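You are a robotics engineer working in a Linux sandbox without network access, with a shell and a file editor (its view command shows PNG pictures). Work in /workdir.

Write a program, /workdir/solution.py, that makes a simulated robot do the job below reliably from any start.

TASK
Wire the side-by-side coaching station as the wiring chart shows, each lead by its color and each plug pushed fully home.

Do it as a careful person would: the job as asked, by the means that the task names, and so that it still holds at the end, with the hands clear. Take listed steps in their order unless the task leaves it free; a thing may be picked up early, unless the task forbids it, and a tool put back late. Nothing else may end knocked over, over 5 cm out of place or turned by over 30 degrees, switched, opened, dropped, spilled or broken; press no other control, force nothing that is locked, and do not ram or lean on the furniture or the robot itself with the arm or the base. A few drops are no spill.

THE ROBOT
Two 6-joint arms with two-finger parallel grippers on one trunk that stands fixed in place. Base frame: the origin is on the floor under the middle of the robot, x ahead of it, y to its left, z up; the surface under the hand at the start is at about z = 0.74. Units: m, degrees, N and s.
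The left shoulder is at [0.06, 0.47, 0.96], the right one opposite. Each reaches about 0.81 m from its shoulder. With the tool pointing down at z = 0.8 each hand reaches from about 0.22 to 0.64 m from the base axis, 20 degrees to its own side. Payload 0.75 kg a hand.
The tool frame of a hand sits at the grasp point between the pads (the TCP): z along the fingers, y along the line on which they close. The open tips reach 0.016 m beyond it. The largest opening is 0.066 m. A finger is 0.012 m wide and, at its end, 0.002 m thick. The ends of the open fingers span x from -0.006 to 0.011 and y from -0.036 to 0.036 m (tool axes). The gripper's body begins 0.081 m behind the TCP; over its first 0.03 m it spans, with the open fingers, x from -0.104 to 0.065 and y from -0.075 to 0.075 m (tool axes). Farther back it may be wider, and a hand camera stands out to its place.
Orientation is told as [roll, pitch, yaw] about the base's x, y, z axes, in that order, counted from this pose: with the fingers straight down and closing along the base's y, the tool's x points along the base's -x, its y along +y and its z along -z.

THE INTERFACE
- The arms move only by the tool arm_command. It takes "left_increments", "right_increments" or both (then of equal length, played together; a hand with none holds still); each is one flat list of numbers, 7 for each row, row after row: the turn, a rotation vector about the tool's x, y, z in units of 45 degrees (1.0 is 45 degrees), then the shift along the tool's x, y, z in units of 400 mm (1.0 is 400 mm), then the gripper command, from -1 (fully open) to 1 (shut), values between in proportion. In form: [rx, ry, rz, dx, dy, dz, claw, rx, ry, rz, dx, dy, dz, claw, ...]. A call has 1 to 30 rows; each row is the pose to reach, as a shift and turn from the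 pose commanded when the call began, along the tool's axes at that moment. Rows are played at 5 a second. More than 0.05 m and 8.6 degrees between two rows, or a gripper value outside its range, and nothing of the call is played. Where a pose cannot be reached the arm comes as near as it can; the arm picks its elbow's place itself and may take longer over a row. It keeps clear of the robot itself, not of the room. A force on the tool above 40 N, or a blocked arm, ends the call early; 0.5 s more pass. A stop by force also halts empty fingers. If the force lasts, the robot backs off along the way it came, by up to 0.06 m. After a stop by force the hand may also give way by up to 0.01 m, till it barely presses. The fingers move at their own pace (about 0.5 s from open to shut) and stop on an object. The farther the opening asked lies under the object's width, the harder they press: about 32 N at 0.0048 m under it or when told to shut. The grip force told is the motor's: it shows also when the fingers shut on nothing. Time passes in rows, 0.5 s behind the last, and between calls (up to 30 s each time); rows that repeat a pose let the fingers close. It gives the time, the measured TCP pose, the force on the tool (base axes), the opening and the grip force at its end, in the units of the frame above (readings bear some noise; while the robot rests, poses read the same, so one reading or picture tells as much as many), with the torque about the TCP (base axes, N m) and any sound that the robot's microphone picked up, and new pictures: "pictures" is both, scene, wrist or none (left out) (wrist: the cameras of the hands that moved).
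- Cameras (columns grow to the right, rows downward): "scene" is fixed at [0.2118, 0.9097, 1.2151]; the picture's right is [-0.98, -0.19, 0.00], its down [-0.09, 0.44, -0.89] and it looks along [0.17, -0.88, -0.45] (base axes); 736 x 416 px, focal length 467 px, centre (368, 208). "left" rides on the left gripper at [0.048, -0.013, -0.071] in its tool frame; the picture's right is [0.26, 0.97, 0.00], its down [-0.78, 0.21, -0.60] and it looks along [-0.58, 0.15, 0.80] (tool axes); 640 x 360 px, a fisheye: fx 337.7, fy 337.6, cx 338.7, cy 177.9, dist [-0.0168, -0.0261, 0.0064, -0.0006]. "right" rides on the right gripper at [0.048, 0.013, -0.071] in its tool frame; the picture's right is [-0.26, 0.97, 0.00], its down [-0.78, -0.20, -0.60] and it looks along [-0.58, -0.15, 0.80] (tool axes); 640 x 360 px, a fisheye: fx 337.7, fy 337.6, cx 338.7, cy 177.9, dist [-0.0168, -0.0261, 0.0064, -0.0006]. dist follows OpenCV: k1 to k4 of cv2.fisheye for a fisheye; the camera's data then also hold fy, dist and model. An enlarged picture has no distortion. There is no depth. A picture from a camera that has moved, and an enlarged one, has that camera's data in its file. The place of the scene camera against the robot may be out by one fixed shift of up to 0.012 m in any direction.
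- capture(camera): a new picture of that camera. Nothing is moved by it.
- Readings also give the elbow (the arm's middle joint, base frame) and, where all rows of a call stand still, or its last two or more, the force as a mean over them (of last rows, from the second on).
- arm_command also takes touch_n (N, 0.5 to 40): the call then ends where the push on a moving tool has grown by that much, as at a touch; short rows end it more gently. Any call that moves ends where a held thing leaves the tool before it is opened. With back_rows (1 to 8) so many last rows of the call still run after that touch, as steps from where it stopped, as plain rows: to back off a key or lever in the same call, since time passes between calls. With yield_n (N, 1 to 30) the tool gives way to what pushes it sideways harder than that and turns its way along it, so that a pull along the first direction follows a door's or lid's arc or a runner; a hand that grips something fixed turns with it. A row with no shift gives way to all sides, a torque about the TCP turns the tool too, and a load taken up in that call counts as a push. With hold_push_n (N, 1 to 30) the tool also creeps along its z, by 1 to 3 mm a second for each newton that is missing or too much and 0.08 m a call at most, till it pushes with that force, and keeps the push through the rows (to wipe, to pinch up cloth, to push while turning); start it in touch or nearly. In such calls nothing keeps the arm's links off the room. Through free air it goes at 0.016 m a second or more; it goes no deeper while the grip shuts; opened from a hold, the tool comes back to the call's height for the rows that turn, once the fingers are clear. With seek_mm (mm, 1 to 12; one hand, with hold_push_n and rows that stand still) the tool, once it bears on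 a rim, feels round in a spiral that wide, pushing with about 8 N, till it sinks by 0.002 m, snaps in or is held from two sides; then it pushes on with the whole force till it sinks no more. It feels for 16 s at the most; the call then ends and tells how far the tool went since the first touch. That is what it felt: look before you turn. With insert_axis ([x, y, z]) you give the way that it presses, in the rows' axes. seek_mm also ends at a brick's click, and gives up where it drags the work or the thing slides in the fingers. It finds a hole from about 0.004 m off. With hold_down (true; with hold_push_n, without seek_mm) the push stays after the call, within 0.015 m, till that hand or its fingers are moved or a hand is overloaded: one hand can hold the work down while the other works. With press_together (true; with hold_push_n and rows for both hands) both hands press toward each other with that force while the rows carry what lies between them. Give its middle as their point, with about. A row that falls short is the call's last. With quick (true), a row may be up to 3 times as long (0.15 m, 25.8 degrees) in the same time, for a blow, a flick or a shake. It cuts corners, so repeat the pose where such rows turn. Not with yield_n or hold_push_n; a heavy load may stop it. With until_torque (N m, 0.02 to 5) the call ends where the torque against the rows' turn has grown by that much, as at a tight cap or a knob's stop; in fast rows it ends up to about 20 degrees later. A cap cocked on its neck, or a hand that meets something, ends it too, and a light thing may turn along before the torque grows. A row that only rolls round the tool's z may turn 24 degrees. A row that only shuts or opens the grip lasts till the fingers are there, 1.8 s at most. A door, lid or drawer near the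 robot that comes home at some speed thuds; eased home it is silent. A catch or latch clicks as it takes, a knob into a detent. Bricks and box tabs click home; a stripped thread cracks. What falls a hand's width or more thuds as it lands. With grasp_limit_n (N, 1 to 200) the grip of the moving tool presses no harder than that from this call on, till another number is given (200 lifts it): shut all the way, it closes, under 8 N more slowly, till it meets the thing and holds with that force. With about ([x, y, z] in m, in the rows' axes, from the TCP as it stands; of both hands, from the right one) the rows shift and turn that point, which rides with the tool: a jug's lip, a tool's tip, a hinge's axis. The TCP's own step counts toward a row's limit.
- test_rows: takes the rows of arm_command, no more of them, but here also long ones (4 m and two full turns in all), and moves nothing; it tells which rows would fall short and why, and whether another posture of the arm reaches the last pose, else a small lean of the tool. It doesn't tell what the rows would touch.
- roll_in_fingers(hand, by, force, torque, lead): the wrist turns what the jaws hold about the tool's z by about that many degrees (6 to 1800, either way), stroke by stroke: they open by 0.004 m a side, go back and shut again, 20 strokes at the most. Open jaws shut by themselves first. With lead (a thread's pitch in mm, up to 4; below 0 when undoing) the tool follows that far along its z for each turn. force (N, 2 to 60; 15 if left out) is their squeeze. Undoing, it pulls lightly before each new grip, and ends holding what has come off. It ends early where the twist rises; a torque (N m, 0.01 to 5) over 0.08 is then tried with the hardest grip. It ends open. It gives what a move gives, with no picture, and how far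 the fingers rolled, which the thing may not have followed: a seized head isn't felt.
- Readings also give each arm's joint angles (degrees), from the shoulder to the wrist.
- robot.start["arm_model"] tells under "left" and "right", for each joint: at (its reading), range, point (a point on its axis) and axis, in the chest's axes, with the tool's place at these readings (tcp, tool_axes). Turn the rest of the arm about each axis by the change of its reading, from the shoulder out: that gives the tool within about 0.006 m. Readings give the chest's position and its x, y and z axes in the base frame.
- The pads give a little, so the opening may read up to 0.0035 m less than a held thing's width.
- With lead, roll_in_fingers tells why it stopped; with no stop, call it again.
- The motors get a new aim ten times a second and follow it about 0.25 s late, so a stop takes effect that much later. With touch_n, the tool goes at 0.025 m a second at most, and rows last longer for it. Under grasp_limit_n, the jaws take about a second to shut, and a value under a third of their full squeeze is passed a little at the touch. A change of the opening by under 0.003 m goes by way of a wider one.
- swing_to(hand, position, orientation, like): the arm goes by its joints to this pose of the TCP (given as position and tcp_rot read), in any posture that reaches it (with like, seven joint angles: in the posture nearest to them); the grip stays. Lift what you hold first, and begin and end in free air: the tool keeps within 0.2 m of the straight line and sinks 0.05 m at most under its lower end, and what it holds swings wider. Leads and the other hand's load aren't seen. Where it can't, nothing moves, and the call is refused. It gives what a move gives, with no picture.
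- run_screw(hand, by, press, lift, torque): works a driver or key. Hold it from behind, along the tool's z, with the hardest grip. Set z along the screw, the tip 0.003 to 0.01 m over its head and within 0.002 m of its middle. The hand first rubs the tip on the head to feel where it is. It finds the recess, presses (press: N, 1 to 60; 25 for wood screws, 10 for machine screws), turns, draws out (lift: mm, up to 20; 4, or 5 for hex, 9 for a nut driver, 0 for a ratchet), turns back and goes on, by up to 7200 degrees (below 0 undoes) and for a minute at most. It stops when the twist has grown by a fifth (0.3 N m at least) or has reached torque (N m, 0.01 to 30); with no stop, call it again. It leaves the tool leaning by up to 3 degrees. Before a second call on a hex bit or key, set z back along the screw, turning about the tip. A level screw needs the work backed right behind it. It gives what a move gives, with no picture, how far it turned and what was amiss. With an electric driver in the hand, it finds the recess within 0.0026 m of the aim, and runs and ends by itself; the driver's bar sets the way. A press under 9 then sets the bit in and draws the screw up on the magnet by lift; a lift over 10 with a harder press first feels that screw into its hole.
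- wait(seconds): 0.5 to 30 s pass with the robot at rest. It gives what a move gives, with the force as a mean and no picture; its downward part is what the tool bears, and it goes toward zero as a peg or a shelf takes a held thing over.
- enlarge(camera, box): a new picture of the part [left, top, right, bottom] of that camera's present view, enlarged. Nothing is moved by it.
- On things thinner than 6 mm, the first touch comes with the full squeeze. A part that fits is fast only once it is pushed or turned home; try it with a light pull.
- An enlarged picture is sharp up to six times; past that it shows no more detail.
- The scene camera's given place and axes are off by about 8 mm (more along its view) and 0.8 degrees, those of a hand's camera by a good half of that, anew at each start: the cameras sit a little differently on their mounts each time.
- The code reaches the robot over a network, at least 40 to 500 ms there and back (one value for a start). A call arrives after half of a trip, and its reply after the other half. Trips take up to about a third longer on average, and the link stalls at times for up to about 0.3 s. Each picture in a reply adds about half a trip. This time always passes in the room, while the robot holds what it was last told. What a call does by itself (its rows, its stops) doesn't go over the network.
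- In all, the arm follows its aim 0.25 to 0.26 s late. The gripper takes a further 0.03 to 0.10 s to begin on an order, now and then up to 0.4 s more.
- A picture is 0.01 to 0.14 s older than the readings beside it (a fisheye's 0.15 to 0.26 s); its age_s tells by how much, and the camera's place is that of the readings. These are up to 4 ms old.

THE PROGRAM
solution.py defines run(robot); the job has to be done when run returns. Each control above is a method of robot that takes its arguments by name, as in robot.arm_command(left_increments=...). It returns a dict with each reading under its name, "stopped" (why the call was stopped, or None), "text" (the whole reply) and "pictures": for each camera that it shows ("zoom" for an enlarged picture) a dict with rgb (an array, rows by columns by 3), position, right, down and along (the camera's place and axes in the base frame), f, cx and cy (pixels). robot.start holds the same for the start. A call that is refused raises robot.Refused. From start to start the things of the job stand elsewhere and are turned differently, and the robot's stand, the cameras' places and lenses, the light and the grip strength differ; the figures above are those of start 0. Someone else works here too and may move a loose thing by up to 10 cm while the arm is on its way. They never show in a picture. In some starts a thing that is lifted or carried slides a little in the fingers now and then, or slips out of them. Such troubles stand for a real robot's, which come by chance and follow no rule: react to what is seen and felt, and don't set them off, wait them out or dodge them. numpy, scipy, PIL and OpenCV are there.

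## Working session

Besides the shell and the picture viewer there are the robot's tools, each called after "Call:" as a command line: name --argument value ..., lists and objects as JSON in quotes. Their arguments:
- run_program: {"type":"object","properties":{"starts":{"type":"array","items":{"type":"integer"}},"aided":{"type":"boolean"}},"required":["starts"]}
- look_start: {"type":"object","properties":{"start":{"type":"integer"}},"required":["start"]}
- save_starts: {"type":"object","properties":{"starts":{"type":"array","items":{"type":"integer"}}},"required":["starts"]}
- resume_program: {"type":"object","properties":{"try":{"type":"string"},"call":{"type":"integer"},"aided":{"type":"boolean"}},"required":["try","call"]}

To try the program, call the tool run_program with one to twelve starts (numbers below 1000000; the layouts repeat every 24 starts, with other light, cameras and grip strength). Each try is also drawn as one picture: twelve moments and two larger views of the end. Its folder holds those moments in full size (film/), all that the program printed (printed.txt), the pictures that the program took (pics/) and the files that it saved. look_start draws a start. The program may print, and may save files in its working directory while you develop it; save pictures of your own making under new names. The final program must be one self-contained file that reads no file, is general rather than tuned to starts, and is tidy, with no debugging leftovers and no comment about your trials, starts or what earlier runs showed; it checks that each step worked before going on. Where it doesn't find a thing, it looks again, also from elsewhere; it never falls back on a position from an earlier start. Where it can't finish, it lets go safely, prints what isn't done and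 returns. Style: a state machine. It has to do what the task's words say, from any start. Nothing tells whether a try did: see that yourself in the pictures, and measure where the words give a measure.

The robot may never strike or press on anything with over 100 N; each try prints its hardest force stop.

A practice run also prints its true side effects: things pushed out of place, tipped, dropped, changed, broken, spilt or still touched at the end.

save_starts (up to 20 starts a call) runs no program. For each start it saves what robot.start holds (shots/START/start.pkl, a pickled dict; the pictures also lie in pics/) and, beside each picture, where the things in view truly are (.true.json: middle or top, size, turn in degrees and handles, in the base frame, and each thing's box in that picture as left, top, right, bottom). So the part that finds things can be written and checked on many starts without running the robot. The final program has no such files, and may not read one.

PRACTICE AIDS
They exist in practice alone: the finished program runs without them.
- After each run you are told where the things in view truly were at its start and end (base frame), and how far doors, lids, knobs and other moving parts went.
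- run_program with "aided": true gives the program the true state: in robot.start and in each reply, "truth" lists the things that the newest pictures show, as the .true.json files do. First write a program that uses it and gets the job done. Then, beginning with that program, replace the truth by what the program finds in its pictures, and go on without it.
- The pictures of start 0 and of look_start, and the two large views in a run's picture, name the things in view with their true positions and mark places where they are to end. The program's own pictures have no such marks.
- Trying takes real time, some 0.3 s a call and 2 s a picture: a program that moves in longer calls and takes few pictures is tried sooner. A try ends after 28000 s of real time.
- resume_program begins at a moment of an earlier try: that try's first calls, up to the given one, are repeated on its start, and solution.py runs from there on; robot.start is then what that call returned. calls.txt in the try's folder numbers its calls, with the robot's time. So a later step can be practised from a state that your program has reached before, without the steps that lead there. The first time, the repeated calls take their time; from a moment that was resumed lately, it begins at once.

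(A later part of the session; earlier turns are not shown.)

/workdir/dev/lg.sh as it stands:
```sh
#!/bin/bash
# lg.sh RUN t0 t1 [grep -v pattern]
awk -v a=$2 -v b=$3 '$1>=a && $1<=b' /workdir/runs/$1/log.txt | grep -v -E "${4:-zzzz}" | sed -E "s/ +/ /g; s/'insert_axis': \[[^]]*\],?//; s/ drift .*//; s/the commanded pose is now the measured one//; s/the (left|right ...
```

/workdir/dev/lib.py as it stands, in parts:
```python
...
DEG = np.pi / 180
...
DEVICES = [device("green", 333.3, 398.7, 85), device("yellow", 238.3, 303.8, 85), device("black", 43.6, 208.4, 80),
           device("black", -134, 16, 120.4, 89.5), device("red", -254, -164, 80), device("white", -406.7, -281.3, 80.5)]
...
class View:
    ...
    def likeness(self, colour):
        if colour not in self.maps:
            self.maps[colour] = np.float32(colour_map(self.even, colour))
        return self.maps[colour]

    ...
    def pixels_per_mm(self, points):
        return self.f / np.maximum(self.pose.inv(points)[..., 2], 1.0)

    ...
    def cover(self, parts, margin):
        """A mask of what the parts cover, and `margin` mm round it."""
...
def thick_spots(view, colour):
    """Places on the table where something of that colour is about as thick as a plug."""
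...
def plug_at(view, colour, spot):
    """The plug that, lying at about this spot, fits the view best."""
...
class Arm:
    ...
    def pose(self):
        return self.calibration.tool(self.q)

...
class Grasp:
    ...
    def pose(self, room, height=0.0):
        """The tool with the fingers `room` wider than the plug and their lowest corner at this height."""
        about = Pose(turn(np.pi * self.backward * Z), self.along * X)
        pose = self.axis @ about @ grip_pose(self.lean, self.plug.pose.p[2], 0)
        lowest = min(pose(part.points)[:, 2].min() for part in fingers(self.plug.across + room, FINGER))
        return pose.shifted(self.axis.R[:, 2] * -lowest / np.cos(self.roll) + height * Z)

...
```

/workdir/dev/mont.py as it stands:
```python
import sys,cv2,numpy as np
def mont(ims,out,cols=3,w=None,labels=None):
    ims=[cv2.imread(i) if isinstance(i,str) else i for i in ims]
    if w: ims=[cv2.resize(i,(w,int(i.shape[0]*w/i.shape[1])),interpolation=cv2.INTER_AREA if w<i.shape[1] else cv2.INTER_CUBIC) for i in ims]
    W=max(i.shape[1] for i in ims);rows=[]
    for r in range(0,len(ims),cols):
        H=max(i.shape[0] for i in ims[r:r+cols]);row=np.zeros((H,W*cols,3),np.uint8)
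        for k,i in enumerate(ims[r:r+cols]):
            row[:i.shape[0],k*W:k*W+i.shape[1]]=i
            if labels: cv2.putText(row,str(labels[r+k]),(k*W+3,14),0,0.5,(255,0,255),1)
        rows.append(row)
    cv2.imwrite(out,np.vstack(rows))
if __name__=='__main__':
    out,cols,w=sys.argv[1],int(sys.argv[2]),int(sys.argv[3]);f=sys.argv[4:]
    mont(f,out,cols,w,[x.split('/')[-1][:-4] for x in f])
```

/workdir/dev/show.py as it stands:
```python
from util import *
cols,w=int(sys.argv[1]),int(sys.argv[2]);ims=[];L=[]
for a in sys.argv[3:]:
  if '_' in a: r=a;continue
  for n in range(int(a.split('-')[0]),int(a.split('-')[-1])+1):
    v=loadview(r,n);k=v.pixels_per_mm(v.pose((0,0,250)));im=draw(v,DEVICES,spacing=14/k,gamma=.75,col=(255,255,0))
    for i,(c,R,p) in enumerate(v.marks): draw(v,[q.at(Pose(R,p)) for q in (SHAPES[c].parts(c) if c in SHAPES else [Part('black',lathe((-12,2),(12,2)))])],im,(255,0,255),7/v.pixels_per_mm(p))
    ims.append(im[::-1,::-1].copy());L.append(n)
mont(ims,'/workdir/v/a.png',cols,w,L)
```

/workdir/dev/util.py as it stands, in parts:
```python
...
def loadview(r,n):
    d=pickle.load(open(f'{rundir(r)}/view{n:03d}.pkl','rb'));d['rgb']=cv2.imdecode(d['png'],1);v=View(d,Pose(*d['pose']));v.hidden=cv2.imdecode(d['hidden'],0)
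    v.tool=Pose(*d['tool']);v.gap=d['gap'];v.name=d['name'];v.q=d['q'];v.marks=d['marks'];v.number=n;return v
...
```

Call:
run_program --starts '[0,3,4,15,16,17,21,22]' --aided false

```text
start 0: the program ran to its end; ended at 81 s after 35 calls; force stops 0; side effects: none; picture: runs/011_start0/film.png
truly, at the start (base frame, m): green lead middle [0.347, 0.335, 0.745]; green plug middle [0.285, 0.452, 0.746], turned 20.0 degrees; green plug middle [0.33, 0.469, 0.746], turned 20.0 degrees; black lead middle [0.317, -0.029, 0.743]; black plug middle [0.319, 0.103, 0.746], turned -6.0 degrees; black plug middle [0.367, 0.098, 0.746], turned -6.0 degrees; white lead middle [0.388, -0.444, 0.742]; white plug middle [0.37, -0.313, 0.745], turned -3.0 degrees; white plug middle [0.418, -0.315, 0.745], turned -3.0 degrees; yellow lead middle [0.276, 0.208, 0.743]; yellow plug middle [0.273, 0.343, 0.746], turned -9.0 degrees; yellow plug middle [0.32, 0.335, 0.746], turned -9.0 degrees; red lead middle [0.353, -0.101, 0.749]; red plug middle [0.35, -0.021, 0.746], turned 2.0 degrees; red plug middle [0.398, -0.019, 0.746], turned 2.0 degrees; blue lead middle [0.338, -0.366, 0.746]
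truly, at the end (base frame, m): green lead middle [0.347, 0.335, 0.745]; green plug middle [0.285, 0.452, 0.746], turned 20.0 degrees; green plug middle [0.33, 0.469, 0.746], turned 20.0 degrees; black lead middle [0.317, -0.029, 0.743]; black plug middle [0.319, 0.103, 0.746], turned -6.0 degrees; black plug middle [0.367, 0.098, 0.746], turned -6.0 degrees; white lead middle [0.388, -0.444, 0.742]; white plug middle [0.37, -0.313, 0.745], turned -3.0 degrees; white plug middle [0.418, -0.315, 0.745], turned -3.0 degrees; yellow lead middle [0.276, 0.208, 0.743]; yellow plug middle [0.273, 0.343, 0.746], turned -9.0 degrees; yellow plug middle [0.32, 0.335, 0.746], turned -9.0 degrees; red lead middle [0.353, -0.101, 0.749]; red plug middle [0.35, -0.021, 0.746], turned 2.0 degrees; red plug middle [0.398, -0.019, 0.746], turned 2.0 degrees; blue lead middle [0.338, -0.366, 0.746]
Not done, or not seen done: green lead into trainee amplifier LINE, yellow lead into coach amplifier LINE, green lead into splitter TRAINEE, yellow lead into splitter COACH, red lead into splitter RECORD, black lead into splitter PHONE, black lead into console AUDIO, blue lead into console NET, red lead into recorder INPUT, white lead into recorder USB, white lead into hub USB, blue lead into hub VOICE

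start 3: the program ran to its end; ended at 86 s after 35 calls; force stops 0; side effects: none; picture: runs/011_start3/film.png
truly, at the start (base frame, m): green lead middle [0.349, 0.452, 0.743]; green plug middle [0.39, 0.58, 0.746], turned -28.0 degrees; green plug middle [0.433, 0.558, 0.746], turned -28.0 degrees; black lead middle [0.349, 0.007, 0.744]; black plug middle [0.279, 0.126, 0.746], turned 19.0 degrees; black plug middle [0.327, 0.136, 0.746], turned 22.0 degrees; white lead middle [0.277, -0.254, 0.742]; white plug middle [0.31, -0.126, 0.745], turned -25.0 degrees; white plug middle [0.353, -0.146, 0.745], turned -25.0 degrees; yellow lead middle [0.505, 0.433, 0.743]; yellow plug middle [0.51, 0.535, 0.746], turned 26.0 degrees; yellow plug middle [0.553, 0.556, 0.746], turned 26.0 degrees; red lead middle [0.38, -0.038, 0.748]; red plug middle [0.397, 0.094, 0.746], turned -10.0 degrees; red plug middle [0.437, 0.085, 0.746], turned -17.0 degrees; blue lead middle [0.396, -0.217, 0.743]
truly, at the end (base frame, m): green lead middle [0.349, 0.452, 0.743]; green plug middle [0.39, 0.58, 0.746], turned -28.0 degrees; green plug middle [0.433, 0.558, 0.746], turned -28.0 degrees; black lead middle [0.349, 0.007, 0.744]; black plug middle [0.279, 0.126, 0.746], turned 19.0 degrees; black plug middle [0.327, 0.136, 0.746], turned 22.0 degrees; white lead middle [0.277, -0.254, 0.742]; white plug middle [0.31, -0.126, 0.745], turned -25.0 degrees; white plug middle [0.353, -0.146, 0.745], turned -25.0 degrees; yellow lead middle [0.505, 0.433, 0.743]; yellow plug middle [0.51, 0.535, 0.746], turned 26.0 degrees; yellow plug middle [0.553, 0.556, 0.746], turned 26.0 degrees; red lead middle [0.38, -0.038, 0.748]; red plug middle [0.397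, 0.094, 0.746], turned -10.0 degrees; red plug middle [0.437, 0.085, 0.746], turned -17.0 degrees; blue lead middle [0.396, -0.217, 0.743]
Not done, or not seen done: green lead into trainee amplifier LINE, yellow lead into coach amplifier LINE, green lead into splitter TRAINEE, yellow lead into splitter COACH, red lead into splitter RECORD, black lead into splitter PHONE, black lead into console AUDIO, blue lead into console NET, red lead into recorder INPUT, white lead into recorder USB, white lead into hub USB, blue lead into hub VOICE

start 4: the program ran to its end; ended at 77 s after 35 calls; force stops 0; side effects: none; picture: runs/011_start4/film.png
truly, at the start (base frame, m): green lead middle [0.523, 0.217, 0.743]; green plug middle [0.479, 0.345, 0.746], turned 9.0 degrees; green plug middle [0.526, 0.352, 0.746], turned 9.0 degrees; black lead middle [0.423, -0.032, 0.744]; black plug middle [0.376, 0.102, 0.746], turned 14.0 degrees; black plug middle [0.426, 0.094, 0.746], turned 15.0 degrees; white lead middle [0.34, -0.275, 0.742]; white plug middle [0.341, -0.142, 0.745], turned -6.0 degrees; white plug middle [0.367, -0.15, 0.745], turned -3.0 degrees; yellow lead middle [0.549, 0.408, 0.766]; yellow plug middle [0.475, 0.509, 0.746], turned 34.0 degrees; yellow plug middle [0.515, 0.536, 0.746], turned 34.0 degrees; red lead middle [0.491, -0.069, 0.743]; red plug middle [0.502, 0.055, 0.746], turned -20.0 degrees; red plug middle [0.546, 0.064, 0.746], turned -14.0 degrees; blue lead middle [0.455, -0.222, 0.743]
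truly, at the end (base frame, m): green lead middle [0.523, 0.217, 0.743]; green plug middle [0.479, 0.345, 0.746], turned 9.0 degrees; green plug middle [0.526, 0.352, 0.746], turned 9.0 degrees; black lead middle [0.423, -0.032, 0.744]; black plug middle [0.376, 0.102, 0.746], turned 14.0 degrees; black plug middle [0.426, 0.094, 0.746], turned 15.0 degrees; white lead middle [0.34, -0.275, 0.742]; white plug middle [0.341, -0.142, 0.745], turned -6.0 degrees; white plug middle [0.367, -0.15, 0.745], turned -3.0 degrees; yellow lead middle [0.549, 0.408, 0.766]; yellow plug middle [0.475, 0.509, 0.746], turned 34.0 degrees; yellow plug middle [0.515, 0.536, 0.746], turned 34.0 degrees; red lead middle [0.491, -0.069, 0.743]; red plug middle [0.502, 0.055, 0.746], turned -20.0 degrees; red plug middle [0.546, 0.064, 0.746], turned -14.0 degrees; blue lead middle [0.455, -0.222, 0.743]
Not done, or not seen done: green lead into trainee amplifier LINE, yellow lead into coach amplifier LINE, green lead into splitter TRAINEE, yellow lead into splitter COACH, red lead into splitter RECORD, black lead into splitter PHONE, black lead into console AUDIO, blue lead into console NET, red lead into recorder INPUT, white lead into recorder USB, white lead into hub USB, blue lead into hub VOICE

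start 15: the program ran to its end; ended at 85 s after 35 calls; force stops 0; side effects: none; picture: runs/011_start15/film.png
truly, at the start (base frame, m): green lead middle [0.319, 0.135, 0.743]; green plug middle [0.287, 0.246, 0.746], turned -1.0 degrees; green plug middle [0.334, 0.245, 0.746], turned -1.0 degrees; black lead middle [0.325, -0.087, 0.743]; black plug middle [0.277, 0.039, 0.746], turned 10.0 degrees; black plug middle [0.325, 0.048, 0.746], turned 10.0 degrees; white lead middle [0.269, -0.358, 0.754]; white plug middle [0.26, -0.227, 0.748], turned -18.0 degrees; white plug middle [0.325, -0.238, 0.748], turned -109.0 degrees; yellow lead middle [0.439, 0.129, 0.743]; yellow plug middle [0.409, 0.257, 0.746], turned 2.0 degrees; yellow plug middle [0.457, 0.259, 0.746], turned 2.0 degrees; red lead middle [0.416, -0.105, 0.743]; red plug middle [0.423, 0.03, 0.746], turned -13.0 degrees; red plug middle [0.47, 0.019, 0.746], turned -13.0 degrees; blue lead middle [0.322, -0.362, 0.745]
truly, at the end (base frame, m): green lead middle [0.319, 0.135, 0.743]; green plug middle [0.287, 0.246, 0.746], turned -1.0 degrees; green plug middle [0.334, 0.245, 0.746], turned -1.0 degrees; black lead middle [0.325, -0.087, 0.743]; black plug middle [0.277, 0.039, 0.746], turned 10.0 degrees; black plug middle [0.325, 0.048, 0.746], turned 10.0 degrees; white lead middle [0.269, -0.358, 0.754]; white plug middle [0.26, -0.227, 0.748], turned -18.0 degrees; white plug middle [0.325, -0.238, 0.748], turned -109.0 degrees; yellow lead middle [0.439, 0.129, 0.743]; yellow plug middle [0.409, 0.257, 0.746], turned 2.0 degrees; yellow plug middle [0.457, 0.259, 0.746], turned 2.0 degrees; red lead middle [0.416, -0.105, 0.743]; red plug middle [0.423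, 0.03, 0.746], turned -13.0 degrees; red plug middle [0.47, 0.019, 0.746], turned -13.0 degrees; blue lead middle [0.322, -0.362, 0.745]
Not done, or not seen done: green lead into trainee amplifier LINE, yellow lead into coach amplifier LINE, green lead into splitter TRAINEE, yellow lead into splitter COACH, red lead into splitter RECORD, black lead into splitter PHONE, black lead into console AUDIO, blue lead into console NET, red lead into recorder INPUT, white lead into recorder USB, white lead into hub USB, blue lead into hub VOICE

start 16: the program ran to its end; ended at 74 s after 35 calls; force stops 0; side effects: none; picture: runs/011_start16/film.png
truly, at the start (base frame, m): green lead middle [0.336, 0.252, 0.743]; green plug middle [0.244, 0.352, 0.746], turned 33.0 degrees; green plug middle [0.285, 0.377, 0.746], turned 33.0 degrees; black lead middle [0.302, -0.144, 0.743]; black plug middle [0.273, -0.012, 0.746], turned 2.0 degrees; black plug middle [0.321, -0.01, 0.746], turned 2.0 degrees; white lead middle [0.409, -0.506, 0.742]; white plug middle [0.376, -0.378, 0.745], turned 4.0 degrees; white plug middle [0.424, -0.374, 0.745], turned 4.0 degrees; yellow lead middle [0.397, 0.178, 0.744]; yellow plug middle [0.379, 0.31, 0.746], turned 0.0 degrees; yellow plug middle [0.426, 0.311, 0.746], turned -3.0 degrees; red lead middle [0.443, -0.173, 0.76]; red plug middle [0.386, -0.083, 0.746], turned 36.0 degrees; red plug middle [0.426, -0.054, 0.746], turned 36.0 degrees; blue lead middle [0.416, -0.369, 0.746]
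truly, at the end (base frame, m): green lead middle [0.336, 0.252, 0.743]; green plug middle [0.244, 0.352, 0.746], turned 33.0 degrees; green plug middle [0.285, 0.377, 0.746], turned 33.0 degrees; black lead middle [0.302, -0.144, 0.743]; black plug middle [0.273, -0.012, 0.746], turned 2.0 degrees; black plug middle [0.321, -0.01, 0.746], turned 2.0 degrees; white lead middle [0.409, -0.506, 0.742]; white plug middle [0.376, -0.378, 0.745], turned 4.0 degrees; white plug middle [0.424, -0.374, 0.745], turned 4.0 degrees; yellow lead middle [0.397, 0.178, 0.744]; yellow plug middle [0.379, 0.31, 0.746], turned 0.0 degrees; yellow plug middle [0.426, 0.311, 0.746], turned -3.0 degrees; red lead middle [0.443, -0.173, 0.76]; red plug middle [0.386, -0.083, 0.746], turned 36.0 degrees; red plug middle [0.426, -0.054, 0.746], turned 36.0 degrees; blue lead middle [0.416, -0.369, 0.746]
Not done, or not seen done: green lead into trainee amplifier LINE, yellow lead into coach amplifier LINE, green lead into splitter TRAINEE, yellow lead into splitter COACH, red lead into splitter RECORD, black lead into splitter PHONE, black lead into console AUDIO, blue lead into console NET, red lead into recorder INPUT, white lead into recorder USB, white lead into hub USB, blue lead into hub VOICE

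start 17: the program ran to its end; ended at 80 s after 35 calls; force stops 0; side effects: none; picture: runs/011_start17/film.png
truly, at the start (base frame, m): green lead middle [0.438, 0.203, 0.743]; green plug middle [0.346, 0.302, 0.746], turned 33.0 degrees; green plug middle [0.386, 0.328, 0.746], turned 33.0 degrees; black lead middle [0.36, -0.059, 0.758]; black plug middle [0.371, 0.008, 0.746], turned 7.0 degrees; black plug middle [0.419, 0.013, 0.746], turned 7.0 degrees; white lead middle [0.324, -0.256, 0.742]; white plug middle [0.336, -0.124, 0.745], turned -16.0 degrees; white plug middle [0.382, -0.137, 0.745], turned -16.0 degrees; yellow lead middle [0.511, 0.383, 0.743]; yellow plug middle [0.559, 0.504, 0.746], turned -24.0 degrees; yellow plug middle [0.602, 0.484, 0.746], turned -24.0 degrees; red lead middle [0.449, -0.061, 0.743]; red plug middle [0.484, 0.071, 0.746], turned -30.0 degrees; red plug middle [0.526, 0.047, 0.746], turned -30.0 degrees; blue lead middle [0.459, -0.348, 0.743]
truly, at the end (base frame, m): green lead middle [0.438, 0.203, 0.743]; green plug middle [0.346, 0.302, 0.746], turned 33.0 degrees; green plug middle [0.386, 0.328, 0.746], turned 33.0 degrees; black lead middle [0.36, -0.059, 0.758]; black plug middle [0.371, 0.008, 0.746], turned 7.0 degrees; black plug middle [0.419, 0.013, 0.746], turned 7.0 degrees; white lead middle [0.324, -0.256, 0.742]; white plug middle [0.336, -0.124, 0.745], turned -16.0 degrees; white plug middle [0.382, -0.137, 0.745], turned -16.0 degrees; yellow lead middle [0.511, 0.383, 0.743]; yellow plug middle [0.559, 0.504, 0.746], turned -24.0 degrees; yellow plug middle [0.602, 0.484, 0.746], turned -24.0 degrees; red lead middle [0.449, -0.061, 0.743]; red plug middle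 [0.484, 0.071, 0.746], turned -30.0 degrees; red plug middle [0.526, 0.047, 0.746], turned -30.0 degrees; blue lead middle [0.459, -0.348, 0.743]
Not done, or not seen done: green lead into trainee amplifier LINE, yellow lead into coach amplifier LINE, green lead into splitter TRAINEE, yellow lead into splitter COACH, red lead into splitter RECORD, black lead into splitter PHONE, black lead into console AUDIO, blue lead into console NET, red lead into recorder INPUT, white lead into recorder USB, white lead into hub USB, blue lead into hub VOICE

start 21: the program ran to its end; ended at 81 s after 35 calls; force stops 0; side effects: none; picture: runs/011_start21/film.png
truly, at the start (base frame, m): green lead middle [0.257, 0.301, 0.743]; green plug middle [0.184, 0.415, 0.746], turned 22.0 degrees; green plug middle [0.228, 0.433, 0.746], turned 22.0 degrees; black lead middle [0.32, -0.031, 0.743]; black plug middle [0.223, 0.062, 0.746], turned 36.0 degrees; black plug middle [0.262, 0.09, 0.746], turned 36.0 degrees; white lead middle [0.251, -0.332, 0.742]; white plug middle [0.206, -0.207, 0.745], turned 9.0 degrees; white plug middle [0.253, -0.199, 0.745], turned 10.0 degrees; yellow lead middle [0.397, 0.363, 0.743]; yellow plug middle [0.362, 0.492, 0.746], turned 8.0 degrees; yellow plug middle [0.409, 0.499, 0.746], turned 8.0 degrees; red lead middle [0.384, -0.05, 0.744]; red plug middle [0.337, 0.073, 0.746], turned 15.0 degrees; red plug middle [0.383, 0.086, 0.746], turned 15.0 degrees; blue lead middle [0.32, -0.304, 0.743]
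truly, at the end (base frame, m): green lead middle [0.257, 0.301, 0.743]; green plug middle [0.184, 0.415, 0.746], turned 22.0 degrees; green plug middle [0.228, 0.433, 0.746], turned 22.0 degrees; black lead middle [0.32, -0.031, 0.743]; black plug middle [0.223, 0.062, 0.746], turned 36.0 degrees; black plug middle [0.262, 0.09, 0.746], turned 36.0 degrees; white lead middle [0.251, -0.332, 0.742]; white plug middle [0.206, -0.207, 0.745], turned 9.0 degrees; white plug middle [0.253, -0.199, 0.745], turned 10.0 degrees; yellow lead middle [0.397, 0.363, 0.743]; yellow plug middle [0.362, 0.492, 0.746], turned 8.0 degrees; yellow plug middle [0.409, 0.499, 0.746], turned 8.0 degrees; red lead middle [0.384, -0.05, 0.744]; red plug middle [0.337, 0.073, 0.746], turned 15.0 degrees; red plug middle [0.383, 0.086, 0.746], turned 15.0 degrees; blue lead middle [0.32, -0.304, 0.743]
Not done, or not seen done: green lead into trainee amplifier LINE, yellow lead into coach amplifier LINE, green lead into splitter TRAINEE, yellow lead into splitter COACH, red lead into splitter RECORD, black lead into splitter PHONE, black lead into console AUDIO, blue lead into console NET, red lead into recorder INPUT, white lead into recorder USB, white lead into hub USB, blue lead into hub VOICE

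start 22: the program ran to its end; ended at 73 s after 35 calls; force stops 0; side effects: none; picture: runs/011_start22/film.png
truly, at the start (base frame, m): green lead middle [0.433, 0.318, 0.743]; green plug middle [0.441, 0.463, 0.746], turned -14.0 degrees; green plug middle [0.48, 0.429, 0.746], turned 0.0 degrees; black lead middle [0.388, -0.132, 0.758]; black plug middle [0.421, -0.043, 0.746], turned 3.0 degrees; black plug middle [0.469, -0.041, 0.746], turned 3.0 degrees; white lead middle [0.331, -0.309, 0.742]; white plug middle [0.309, -0.178, 0.745], turned -1.0 degrees; white plug middle [0.357, -0.179, 0.745], turned -1.0 degrees; yellow lead middle [0.468, 0.217, 0.744]; yellow plug middle [0.436, 0.349, 0.746], turned 2.0 degrees; yellow plug middle [0.487, 0.35, 0.746], turned 2.0 degrees; red lead middle [0.436, -0.03, 0.743]; red plug middle [0.457, 0.066, 0.746], turned 22.0 degrees; red plug middle [0.502, 0.084, 0.746], turned 22.0 degrees; blue lead middle [0.455, -0.365, 0.743]
truly, at the end (base frame, m): green lead middle [0.433, 0.318, 0.743]; green plug middle [0.441, 0.463, 0.746], turned -14.0 degrees; green plug middle [0.48, 0.429, 0.746], turned 0.0 degrees; black lead middle [0.388, -0.132, 0.758]; black plug middle [0.421, -0.043, 0.746], turned 3.0 degrees; black plug middle [0.469, -0.041, 0.746], turned 3.0 degrees; white lead middle [0.331, -0.309, 0.742]; white plug middle [0.309, -0.178, 0.745], turned -1.0 degrees; white plug middle [0.357, -0.179, 0.745], turned -1.0 degrees; yellow lead middle [0.468, 0.217, 0.744]; yellow plug middle [0.436, 0.349, 0.746], turned 2.0 degrees; yellow plug middle [0.487, 0.35, 0.746], turned 2.0 degrees; red lead middle [0.436, -0.03, 0.743]; red plug middle [0.457, 0.066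, 0.746], turned 22.0 degrees; red plug middle [0.502, 0.084, 0.746], turned 22.0 degrees; blue lead middle [0.455, -0.365, 0.743]
Not done, or not seen done: green lead into trainee amplifier LINE, yellow lead into coach amplifier LINE, green lead into splitter TRAINEE, yellow lead into splitter COACH, red lead into splitter RECORD, black lead into splitter PHONE, black lead into console AUDIO, blue lead into console NET, red lead into recorder INPUT, white lead into recorder USB, white lead into hub USB, blue lead into hub VOICE
```

```bash
cd /workdir; ls -la --time-style=full-iso runs/011*/log.txt runs/011*/view001.pkl
```

```text
-rw-r--r-- 1 agent agent   8528 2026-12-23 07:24:49.935838483 +0000 runs/011_start0/log.txt
-rw-r--r-- 1 agent agent 584793 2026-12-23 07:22:57.107811261 +0000 runs/011_start0/view001.pkl
-rw-r--r-- 1 agent agent   8725 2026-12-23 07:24:36.279919727 +0000 runs/011_start15/log.txt
-rw-r--r-- 1 agent agent 572217 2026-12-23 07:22:20.289802565 +0000 runs/011_start15/view001.pkl
-rw-r--r-- 1 agent agent   8603 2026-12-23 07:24:48.655919171 +0000 runs/011_start16/log.txt
-rw-r--r-- 1 agent agent 622260 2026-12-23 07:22:57.861275236 +0000 runs/011_start16/view001.pkl
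-rw-r--r-- 1 agent agent   8786 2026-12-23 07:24:56.791918806 +0000 runs/011_start17/log.txt
-rw-r--r-- 1 agent agent 683518 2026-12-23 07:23:01.219857056 +0000 runs/011_start17/view001.pkl
-rw-r--r-- 1 agent agent   8202 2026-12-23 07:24:30.639919980 +0000 runs/011_start21/log.txt
-rw-r--r-- 1 agent agent 586377 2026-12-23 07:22:15.513489486 +0000 runs/011_start21/view001.pkl
-rw-r--r-- 1 agent agent   8570 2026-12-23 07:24:55.216066697 +0000 runs/011_start22/log.txt
-rw-r--r-- 1 agent agent 643936 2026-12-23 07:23:01.617863796 +0000 runs/011_start22/view001.pkl
-rw-r--r-- 1 agent agent   8595 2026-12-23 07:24:31.963919921 +0000 runs/011_start3/log.txt
-rw-r--r-- 1 agent agent 684514 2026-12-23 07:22:19.613164969 +0000 runs/011_start3/view001.pkl
-rw-r--r-- 1 agent agent   8587 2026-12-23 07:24:18.359920532 +0000 runs/011_start4/log.txt
-rw-r--r-- 1 agent agent 517128 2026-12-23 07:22:20.115925842 +0000 runs/011_start4/view001.pkl
```

```bash
cd /workdir; bash dev/lg.sh 011_start0 0 100 "#[0-9]+ [lr] |located" | cut -c1-200; for s in 3 4 15 16 17 21 22; do echo; echo == $s; grep -E "chart|wiring|grasp|mount|!!" runs/011_start$s/log.txt | cut -c1-200; done
```

```text
 0.0 == calibrate None None 0  [-0.12 -0.48 0.04 -0.64 0.16 0.01] [ 0.76 2.58 -1.87]  [ 0.08 0.17 -0.12 -0.07 0.11 0.07] [-0.09 0.45 0.42]
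 5.2 #3 view 1 l f 503.0
 5.2 mount left [ 46.16 -15.5 -69.08] 0.95
 5.2 #4 view 2 l f 531.1
 5.2 learn left [ 2.58 2.23 3.54 23.5 23.01 11.98] [ 0.88 -1.58 -5.72 -1.61 -13.11 7.6 ]  [-0.42 0.04 0.02 0.4 -0.28 -0.98] [-1.99 -1. -0.03]
 9.2 #6 view 3 l f 504.1
 9.2 learn left [0.28 0.5 0.3 2.97 1.75 1.77] [-0.05 -0.15 0.23 1.43 0.36 0.35]  [ 0.02 -0.3 0.24 0.33 -0.24 -0.17] [ 0.46 0.08 -1.47]
 12.6 #8 view 4 l f 470.7
 12.6 learn left [0.26 0.25 0.25 1.41 1.46 1.48] [ 0.04 0.18 0.13 -0.24 -0.16 0.1 ]  [ 0.55 0.09 -0.58 -0.38 0.58 0.49] [ 0.4 2.94 -2.44]
 17.6 #10 view 5 l f 437.1
 17.6 learn left [0.19 0.22 0.16 1.02 1.15 0.89] [-0.11 -0.01 -0.06 -0.28 1.33 -0.54]  [-0.21 0.31 -0.56 -0.89 0.7 0.16] [-0.57 -3.81 -1.39]  [-0.1 -0.7 0. 0.65 0.31 -0.37] [ 1.91 0.3 -3.63]
 23.1 #13 view 6 r f 508.5
 23.1 mount right [ 43.73 9.98 -58.99] 1.0
 23.1 #14 view 7 r f 506.3
 23.1 learn right [ 2.55 2.26 3.55 23.54 22.58 11.87] [ -1.36 3.41 1.04 -18.23 -11.12 -6.84]  [-0.23 0.53 -0.16 0.97 -0.62 -0.88] [-1.56 -2.55 1.51]
 27.3 #16 view 8 r f 503.7
 27.3 learn right [0.27 0.45 0.26 2.71 1.55 1.46] [ 0.03 -0.09 -0.01 1.21 0.36 0.31]  [-0.28 0.25 -0.64 0.39 0.2 -0.14] [-3.36 -1.05 -2.17]
 30.5 #18 view 9 r f 474.0
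 30.5 learn right [0.32 0.24 0.29 1.36 2.03 1.62] [ 0.19 -0.1 -0.01 1.05 0.82 1.34]  [ 0.62 -0.2 0.09 -0.72 0.05 0.74] [ 1.27 -1.61 -1.24]
 35.3 #20 view 10 r f 436.9
 35.3 learn right [0.2 0.21 0.16 0.94 1.25 0.9 ] [ 0.05 0.14 0.07 -0.87 -2.76 -0.57]
 35.3 == read_chart None None 0  [-0.42 0.17 -0.18 0.47 -0.14 -0.28] [-2.15 0.49 -0.1 ]
 39.6 #22 view 11 r f 390.2
 39.6 chart [257.74 127.22 171.5 ] [ 0.16 30.08 -0.47] 0.77 0.89
 39.6 #23 view 12 r f 630.2
 39.6 chart [257.02 125.93 169.15] [-0. 30.26 -0.54] 0.84 0.82
 39.6 wire green [0.58 0.71 0.61] 0.42 0.76
 39.6 wire yellow [0.95 0.87 0.35] 0.6 0.55
 39.6 wire green [0.32 0.67 0.4 ] 0.42 0.43
 39.6 wire yellow [0.94 0.85 0.33] 0.53 0.58
 39.6 wire red [0.87 0.27 0.24] 0.42 0.43
 39.6 wire black [0.23 0.21 0.2 ] 0.21 0.2
 39.6 wire black [0.24 0.21 0.2 ] 0.21 0.2
 39.6 wire blue [0.28 0.46 0.89] 0.44 0.47
 39.6 wire red [0.86 0.27 0.23] 0.42 0.35
 39.6 wire white [0.92 0.94 0.96] 0.54 0.59
 39.6 wire white [0.85 0.86 0.86] 0.55 0.48
 39.6 wire blue [0.26 0.41 0.77] 0.42 0.38
 39.6 wire white [0.97 0.96 0.95] 0.96 0.96
 39.6 wiring ['green', 'yellow', 'green', 'yellow', 'red', 'black', 'black', 'blue', 'red', 'white', 'white', 'blue']
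 39.6 == survey None None 0  [-0.16 1.61 0.1 -0.4 0.07 0.1 ] [-0.49 2.05 8.5 ]
 47.4 #25 view 13 r f 456.5
 47.4 learn right [0.21 0.27 0.14 1.7 1.25 0.93] [-0.33 -0.11 -0.14 0.4 -2.9 -0.72]
 47.4 plug red [-81.94 -10.39 6. ] 92.78 0.75 False
 47.4 plug red [-130.14 -11.29 6. ] 94.94 0.49 False
 47.4 plug black [-113.21 106.9 6.5 ] 85.44 0.62 False
 47.4 plug black [-160.88 111.17 6.5 ] 85.24 0.57 False
 47.4 plug blue [-155.6 -224.67 6.5 ] 84.95 0.65 False
 47.4 plug blue [-107.65 -229.41 6.5 ] 84.05 0.63 False
 47.4 plug white [-109.29 -300.17 5. ] 86.58 0.56 False
 47.4 plug white [ -61.18 -303.23 5. ] 86.27 0.48 False  [ 0.22 -0.87 -0.09 0.19 -0.13 0.26] [ 1.1 -2. -6.48]
 53.5 #27 view 14 r f 455.8
 53.5 learn right [0.16 0.18 0.14 0.8 0.85 0.81] [-0.17 0.03 -0.06 1.38 -0.55 0.01]
 53.5 plug yellow [-159.13 346.08 6. ] 88.1 0.58 False
 53.5 plug yellow [-207.11 350.92 6. ] 83.33 0.54 False
 53.5 plug red [-82.09 -9.65 6. ] 92.59 0.77 False
 53.5 plug red [-129.92 -11.04 6. ] 91.81 0.58 False
 53.5 plug black [-113. 107.77 6.5 ] 84.44 0.63 False
 53.5 plug black [-160.75 112.52 6.5 ] 84.34 0.56 False  [-0.12 -0.94 -0.5 0.04 0.46 -0.09] [ -1.15 0.09 -11.4 ]
 58.3 #29 view 15 r f 448.7
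 58.3 learn right [0.18 0.18 0.14 1.03 0.78 1.25] [-0.02 -0.19 -0.21 1.17 -0.25 -0.23]
 58.3 plug yellow [-159.4 344.07 6. ] 84.43 0.58 False
 58.3 plug yellow [-205.99 351.1 6. ] 84.83 0.46 False
 58.3 plug red [-82.24 -9.36 6. ] 92.38 0.76 False
 58.3 plug red [-130.01 -11.08 6. ] 92.47 0.69 False
 58.3 plug black [-160.57 111.74 6.5 ] 84.24 0.51 False
 58.3 plug black [-112.96 107.35 6.5 ] 84.85 0.46 False  [-0.2 -0.43 0.18 -1.43 0.45 0.38] [ 2.53 5.52 -0.96]  [ 0.1 -0.18 -0.08 0.31 -0.06 0.16] [ 0.24 1.65 -1.48]
 69.4 #32 view 16 l f 460.5
 69.4 learn left [0.2 0.29 0.14 1.57 1.15 0.89] [ 0.16 0.05 0.04 -0.57 0.54 -0.48]
 69.4 plug yellow [-160.07 344.25 6. ] 82.13 0.78 False
 69.4 plug red [-81.73 -10.68 6. ] 92.27 0.71 False
 69.4 plug red [-129.69 -12.29 6. ] 92.74 0.65 False
 69.4 plug red [-118.83 -99.12 6. ] -77.01 0.57 False
 69.4 plug black [-113.04 107.48 6.5 ] 84.39 0.64 False
 69.4 plug black [-160.9 111.57 6.5 ] 83.92 0.58 False  [ 0.6 0.41 -0.37 -0.44 -0.42 0.7 ] [-3.27 1.21 0.27]
 74.2 #34 view 17 l f 458.7
 74.2 learn left [0.18 0.21 0.14 1.21 1.27 0.92] [-0.1 -0.23 0.01 0.63 -0.03 -0.05]
 74.2 plug green [-193.4 461.17 6. ] 110.21 0.69 False
 74.2 plug green [-148.49 477.63 6. ] 110.56 0.66 False
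 74.2 plug yellow [-159.82 344.05 6. ] 82.31 0.69 False
 74.2 plug red [-81.95 -10.61 6. ] 91.94 0.7 False
 74.2 plug red [-129.84 -12.23 6. ] 91.38 0.59 False
 74.2 plug black [-160.69 112.94 6.5 ] 83.87 0.59 False
 74.2 plug black [-113.07 108.2 6.5 ] 83.86 0.57 False
 74.2 plug black [-294.64 253.87 6.5 ] 86.5 0.44 False
 74.2 == choose None None 0
 74.2 grasp right [-109.29 -300.17 5. ] 86.58 lean 22.0 roll 0.0 False -0.14
 74.2 == approach white recorder USB 0  [-0.01 -0.17 0.3 -0.4 -0.01 0.31] [ 1.53 -1.34 0.72]

== 3
   6.0 mount left [ 52.61 -12.12 -72.67] 0.95
  24.5 mount right [ 44.96  12.18 -70.8 ] 0.9
  37.6 == read_chart None None 0
  41.7 chart [335.06  47.92 173.08] [-0.97 30.02  3.87] 0.76 0.75
  41.7 chart [333.62  46.73 171.77] [-1.37 30.13  2.58] 0.88 0.65
  41.7 wiring ['green', 'yellow', 'green', 'yellow', 'red', 'black', 'black', 'blue', 'red', 'white', 'white', 'blue']
  77.3 grasp left [-18.6  444.59   6.  ] 115.62 lean 16.0 roll -15.0 False 5.43

== 4
   5.6 mount left [ 49.08 -13.79 -75.96] 0.83
  22.7 mount right [ 46.95   6.28 -67.73] 0.99
  33.9 == read_chart None None 0
  38.0 chart [ 261.19 -107.25  173.32] [ 1.95 29.86 -7.06] 0.83 0.69
  38.0 chart [ 259.15 -108.13  172.06] [ 1.34 29.8  -8.65] 0.82 0.7
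  38.0 wiring ['green', 'yellow', 'green', 'yellow', 'red', 'black', 'black', 'blue', 'red', 'white', 'white', 'blue']
  70.2 grasp left [-103.48  418.27    6.  ] 124.24 lean 22.0 roll 0.0 False 3.47

== 15
   6.1 mount left [ 53.69 -18.5  -72.06] 0.99
  24.5 mount right [ 49.71  11.68 -70.53] 0.99
  37.3 == read_chart None None 0
  41.4 chart [298.31 106.89 172.74] [-0.96 30.27  3.43] 0.75 0.77
  41.4 chart [297.48 105.39 170.15] [-1.25 30.11  2.52] 0.85 0.68
  41.4 wiring ['green', 'yellow', 'green', 'yellow', 'red', 'black', 'black', 'blue', 'red', 'white', 'white', 'blue']
  77.7 grasp left [-120.57  265.44    6.  ] 92.47 lean 22.0 roll 0.0 False -1.14

== 16
   4.7 mount left [ 45.51  -9.51 -71.42] 0.85
  20.1 mount right [ 50.02  14.31 -80.5 ] 0.86
  30.7 == read_chart None None 0
  34.5 chart [307.14 120.19 172.72] [-0.53 30.29  2.02] 0.75 0.86
  34.5 chart [306.26 119.16 170.49] [-0.7  30.14  1.69] 0.86 0.83
  34.5 wiring ['green', 'yellow', 'green', 'yellow', 'red', 'black', 'black', 'blue', 'red', 'white', 'white', 'blue']
  67.5 grasp left [-101.03  368.49    6.  ] 90.67 lean 22.0 roll 0.0 False 0.79

== 17
   5.7 mount left [ 47.75 -10.51 -74.66] 0.85
  22.5 mount right [ 47.66  10.82 -65.96] 0.89
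  34.0 == read_chart None None 0
  37.9 chart [255.2   92.29 173.21] [-1.95 29.98  6.69] 0.81 0.86
  37.9 chart [254.48  90.26 170.84] [-1.96 29.94  5.75] 0.85 0.74
  37.9 wiring ['green', 'yellow', 'green', 'yellow', 'red', 'black', 'black', 'blue', 'red', 'white', 'white', 'blue']
  71.9 grasp left [-22.58 463.48   6.  ] 65.85 lean 22.0 roll -15.0 False 3.93

== 21
   5.6 mount left [ 45.61 -13.62 -72.9 ] 0.87
  22.0 mount right [ 47.51  15.04 -69.49] 0.99
  33.4 == read_chart None None 0
  37.2 chart [273.16 -95.7  173.14] [-1.99 29.74  4.06] 0.83 0.7
  37.2 chart [272.81 -96.71 170.99] [-2.24 30.09  3.61] 0.84 0.71
  37.2 wiring ['green', 'yellow', 'green', 'yellow', 'red', 'black', 'black', 'blue', 'red', 'white', 'white', 'blue']
  73.7 grasp left [-91.69  31.6    6.  ] 105.39 lean 22.0 roll 0.0 False -0.93

== 22
   5.0 mount left [ 49.3  -14.97 -71.95] 0.92
  19.9 mount right [ 47.33  11.4  -63.73] 1.0
  30.4 == read_chart None None 0
  34.0 chart [279.58 -43.35 175.78] [  4.13  29.39 -15.26] 0.83 0.86
  34.0 chart [279.65 -47.15 171.95] [  4.07  29.79 -15.45] 0.86 0.81
  34.0 wiring ['green', 'yellow', 'green', 'yellow', 'red', 'black', 'black', 'blue', 'red', 'white', 'white', 'blue']
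  66.1 grasp left [-89.16 472.03   6.  ] 74.97 lean 22.0 roll 0.0 False 1.21
```

```bash
cd /workdir; grep -h " wire " runs/011*/log.txt | awk '{$1="";print}' | sort | awk '{c[$2]++; if (c[$2]<=24) printf "%s;", $0; }' | sed 's/ wire //g' | fold -w 220; cd dev; python show.py 4 480 011_start0 11-17 011_start22 12
```

```text
black [0.2 0.2 0.19] 0.18 0.19;black [0.2 0.2 0.19] 0.19 0.18;black [0.21 0.2 0.2 ] 0.18 0.19;black [0.21 0.21 0.21] 0.14 0.19;black [0.21 0.21 0.21] 0.18 0.18;black [0.21 0.21 0.21] 0.18 0.2;black [0.21 0.21 0.21] 0.19 
0.2;black [0.22 0.21 0.21] 0.19 0.2;black [0.22 0.21 0.21] 0.2 0.2;black [0.22 0.21 0.21] 0.2 0.2;black [0.22 0.22 0.23] 0.2 0.18;black [0.23 0.2 0.19] 0.19 0.16;black [0.23 0.21 0.2 ] 0.21 0.2;black [0.23 0.22 0.22] 0.2
 0.21;black [0.24 0.21 0.2 ] 0.21 0.2;black [0.27 0.25 0.24] 0.24 0.24;blue [0.24 0.45 0.9 ] 0.4 0.43;blue [0.25 0.42 0.8 ] 0.38 0.37;blue [0.25 0.44 0.9 ] 0.39 0.47;blue [0.25 0.45 0.92] 0.34 0.38;blue [0.26 0.4 0.73] 0
.35 0.27;blue [0.26 0.41 0.77] 0.42 0.38;blue [0.26 0.46 0.93] 0.39 0.4;blue [0.26 0.46 0.93] 0.41 0.4;blue [0.27 0.46 0.92] 0.37 0.32;blue [0.28 0.42 0.76] 0.42 0.38;blue [0.28 0.43 0.81] 0.45 0.42;blue [0.28 0.46 0.89]
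 0.44 0.47;blue [0.29 0.42 0.75] 0.39 0.34;blue [0.3 0.48 0.93] 0.43 0.45;blue [0.49 0.54 0.72] 0.59 0.29;blue [0.56 0.61 0.78] 0.8 0.39;green [0.26 0.65 0.39] 0.3 0.33;green [0.28 0.62 0.37] 0.33 0.32;green [0.28 0.66 0
.39] 0.37 0.39;green [0.28 0.66 0.4 ] 0.24 0.31;green [0.28 0.67 0.4 ] 0.28 0.4;green [0.28 0.67 0.41] 0.34 0.37;green [0.29 0.63 0.39] 0.39 0.37;green [0.29 0.63 0.39] 0.4 0.35;green [0.29 0.66 0.4 ] 0.37 0.42;green [0.
3 0.67 0.41] 0.37 0.45;green [0.31 0.67 0.41] 0.31 0.3;green [0.32 0.65 0.4 ] 0.39 0.41;green [0.32 0.67 0.4 ] 0.42 0.43;green [0.35 0.58 0.4 ] 0.43 0.41;green [0.57 0.69 0.59] 0.41 0.74;green [0.58 0.71 0.61] 0.42 0.76;
red [0.83 0.27 0.24] 0.39 0.41;red [0.84 0.27 0.25] 0.39 0.39;red [0.84 0.28 0.25] 0.37 0.37;red [0.84 0.28 0.25] 0.37 0.42;red [0.85 0.26 0.22] 0.32 0.31;red [0.85 0.27 0.24] 0.36 0.42;red [0.85 0.27 0.25] 0.29 0.31;red
 [0.85 0.28 0.25] 0.37 0.31;red [0.86 0.27 0.23] 0.36 0.34;red [0.86 0.27 0.23] 0.42 0.35;red [0.86 0.27 0.24] 0.34 0.32;red [0.86 0.28 0.25] 0.36 0.38;red [0.86 0.28 0.26] 0.39 0.41;red [0.87 0.27 0.24] 0.42 0.43;red [0
.88 0.28 0.25] 0.35 0.25;red [0.89 0.3 0.27] 0.41 0.39;white [0.77 0.77 0.75] 0.57 0.3;white [0.79 0.79 0.77] 0.34 0.28;white [0.81 0.81 0.79] 0.7 0.49;white [0.83 0.84 0.85] 0.33 0.4;white [0.84 0.83 0.8 ] 0.5 0.42;whit
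e [0.84 0.83 0.82] 0.53 0.42;white [0.85 0.86 0.84] 0.51 0.46;white [0.85 0.86 0.86] 0.55 0.48;white [0.88 0.88 0.88] 0.55 0.49;white [0.88 0.92 0.94] 0.54 0.59;white [0.92 0.94 0.96] 0.54 0.59;white [0.93 0.93 0.94] 0.3
8 0.48;white [0.93 0.96 0.96] 0.43 0.54;white [0.95 0.97 0.97] 0.55 0.61;white [0.97 0.96 0.95] 0.96 0.96;white [0.97 0.98 0.99] 0.49 0.54;white [0.98 0.99 0.99] 0.43 0.54;white [0.99 0.99 0.98] 0.98 0.98;white [0.99 0.9
9 0.99] 0.97 0.98;white [0.99 0.99 0.99] 0.98 0.98;white [1. 0.99 0.99] 0.98 0.98;white [1. 0.99 1. ] 0.99 0.99;white [1. 1. 0.99] 0.99 0.99;white [1. 1. 1.] 0.99 1.0;yellow [0.9 0.8 0.26] 0.46 0.41;yellow [0.94 0.81 0.2
2] 0.45 0.38;yellow [0.94 0.81 0.22] 0.51 0.46;yellow [0.94 0.85 0.33] 0.53 0.58;yellow [0.95 0.87 0.35] 0.6 0.55;yellow [0.97 0.83 0.22] 0.48 0.52;yellow [0.97 0.84 0.23] 0.49 0.54;yellow [0.97 0.84 0.24] 0.49 0.45;yell
ow [0.97 0.84 0.25] 0.57 0.52;yellow [0.97 0.85 0.33] 0.55 0.54;yellow [0.98 0.86 0.27] 0.56 0.53;yellow [0.99 0.85 0.2 ] 0.45 0.44;yellow [0.99 0.85 0.23] 0.48 0.54;yellow [1.01 0.86 0.2 ] 0.31 0.4;yellow [1.01 0.86 0.2
1] 0.42 0.43;yellow [1.01 0.87 0.19] 0.3 0.46;
```

View /workdir/v/a.png

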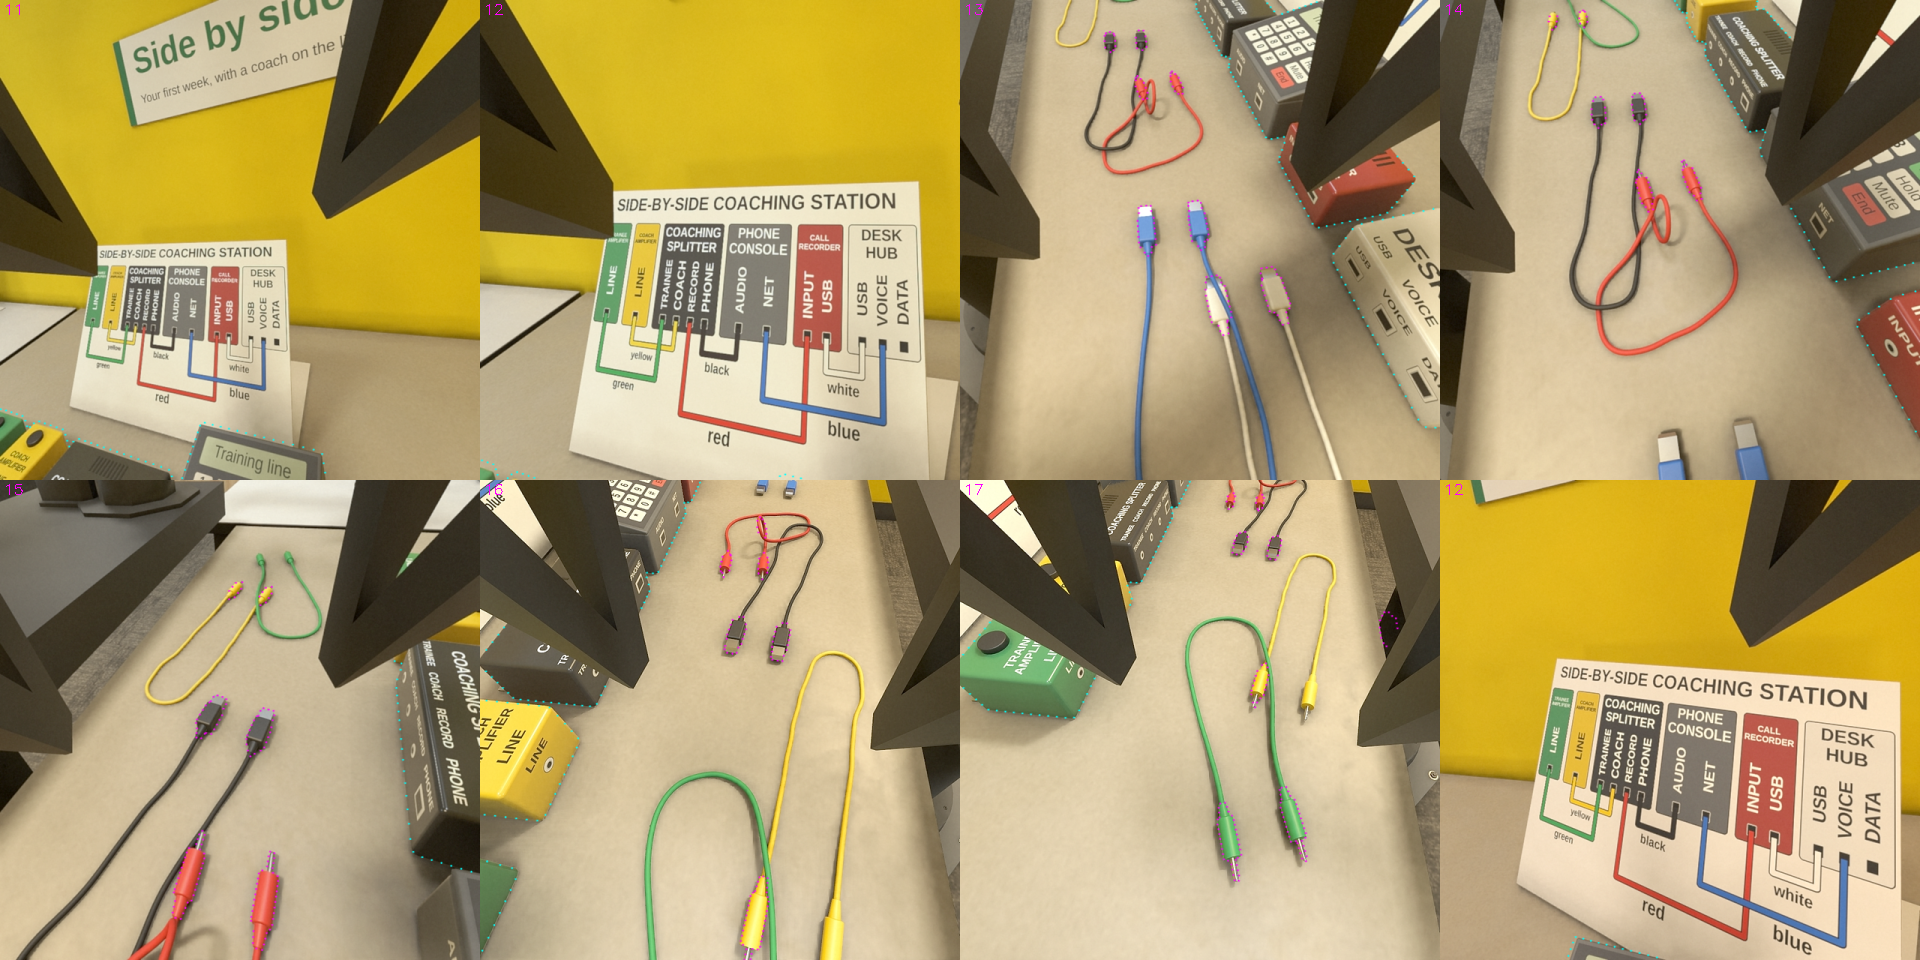

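```bash
cd /workdir/dev; cat > t8.py <<'E'
from util import *
r,n,c=sys.argv[1],int(sys.argv[2]),sys.argv[3]
v=loadview(r,n);v.built=v.cover(DEVICES,2.0)
for s in thick_spots(v,c):
    p=plug_at(v,c,s);print(s,v.pixels_per_mm(s),p.middle,p.pose.heading/DEG,p.score)
mont([v.rgb[::-1,::-1,::-1].copy(),cv2.cvtColor(np.uint8(255*v.likeness(c))[::-1,::-1].copy(),cv2.COLOR_GRAY2BGR)],'/workdir/v/a.png',2,640,['a','b'])
E
python t8.py 011_start0 17 yellow
```

```text
[-160.82  336.31    6.  ] 1.3706748996821703 [-159.82  344.05    6.  ] 82.3064147097666 0.692924736472094
```

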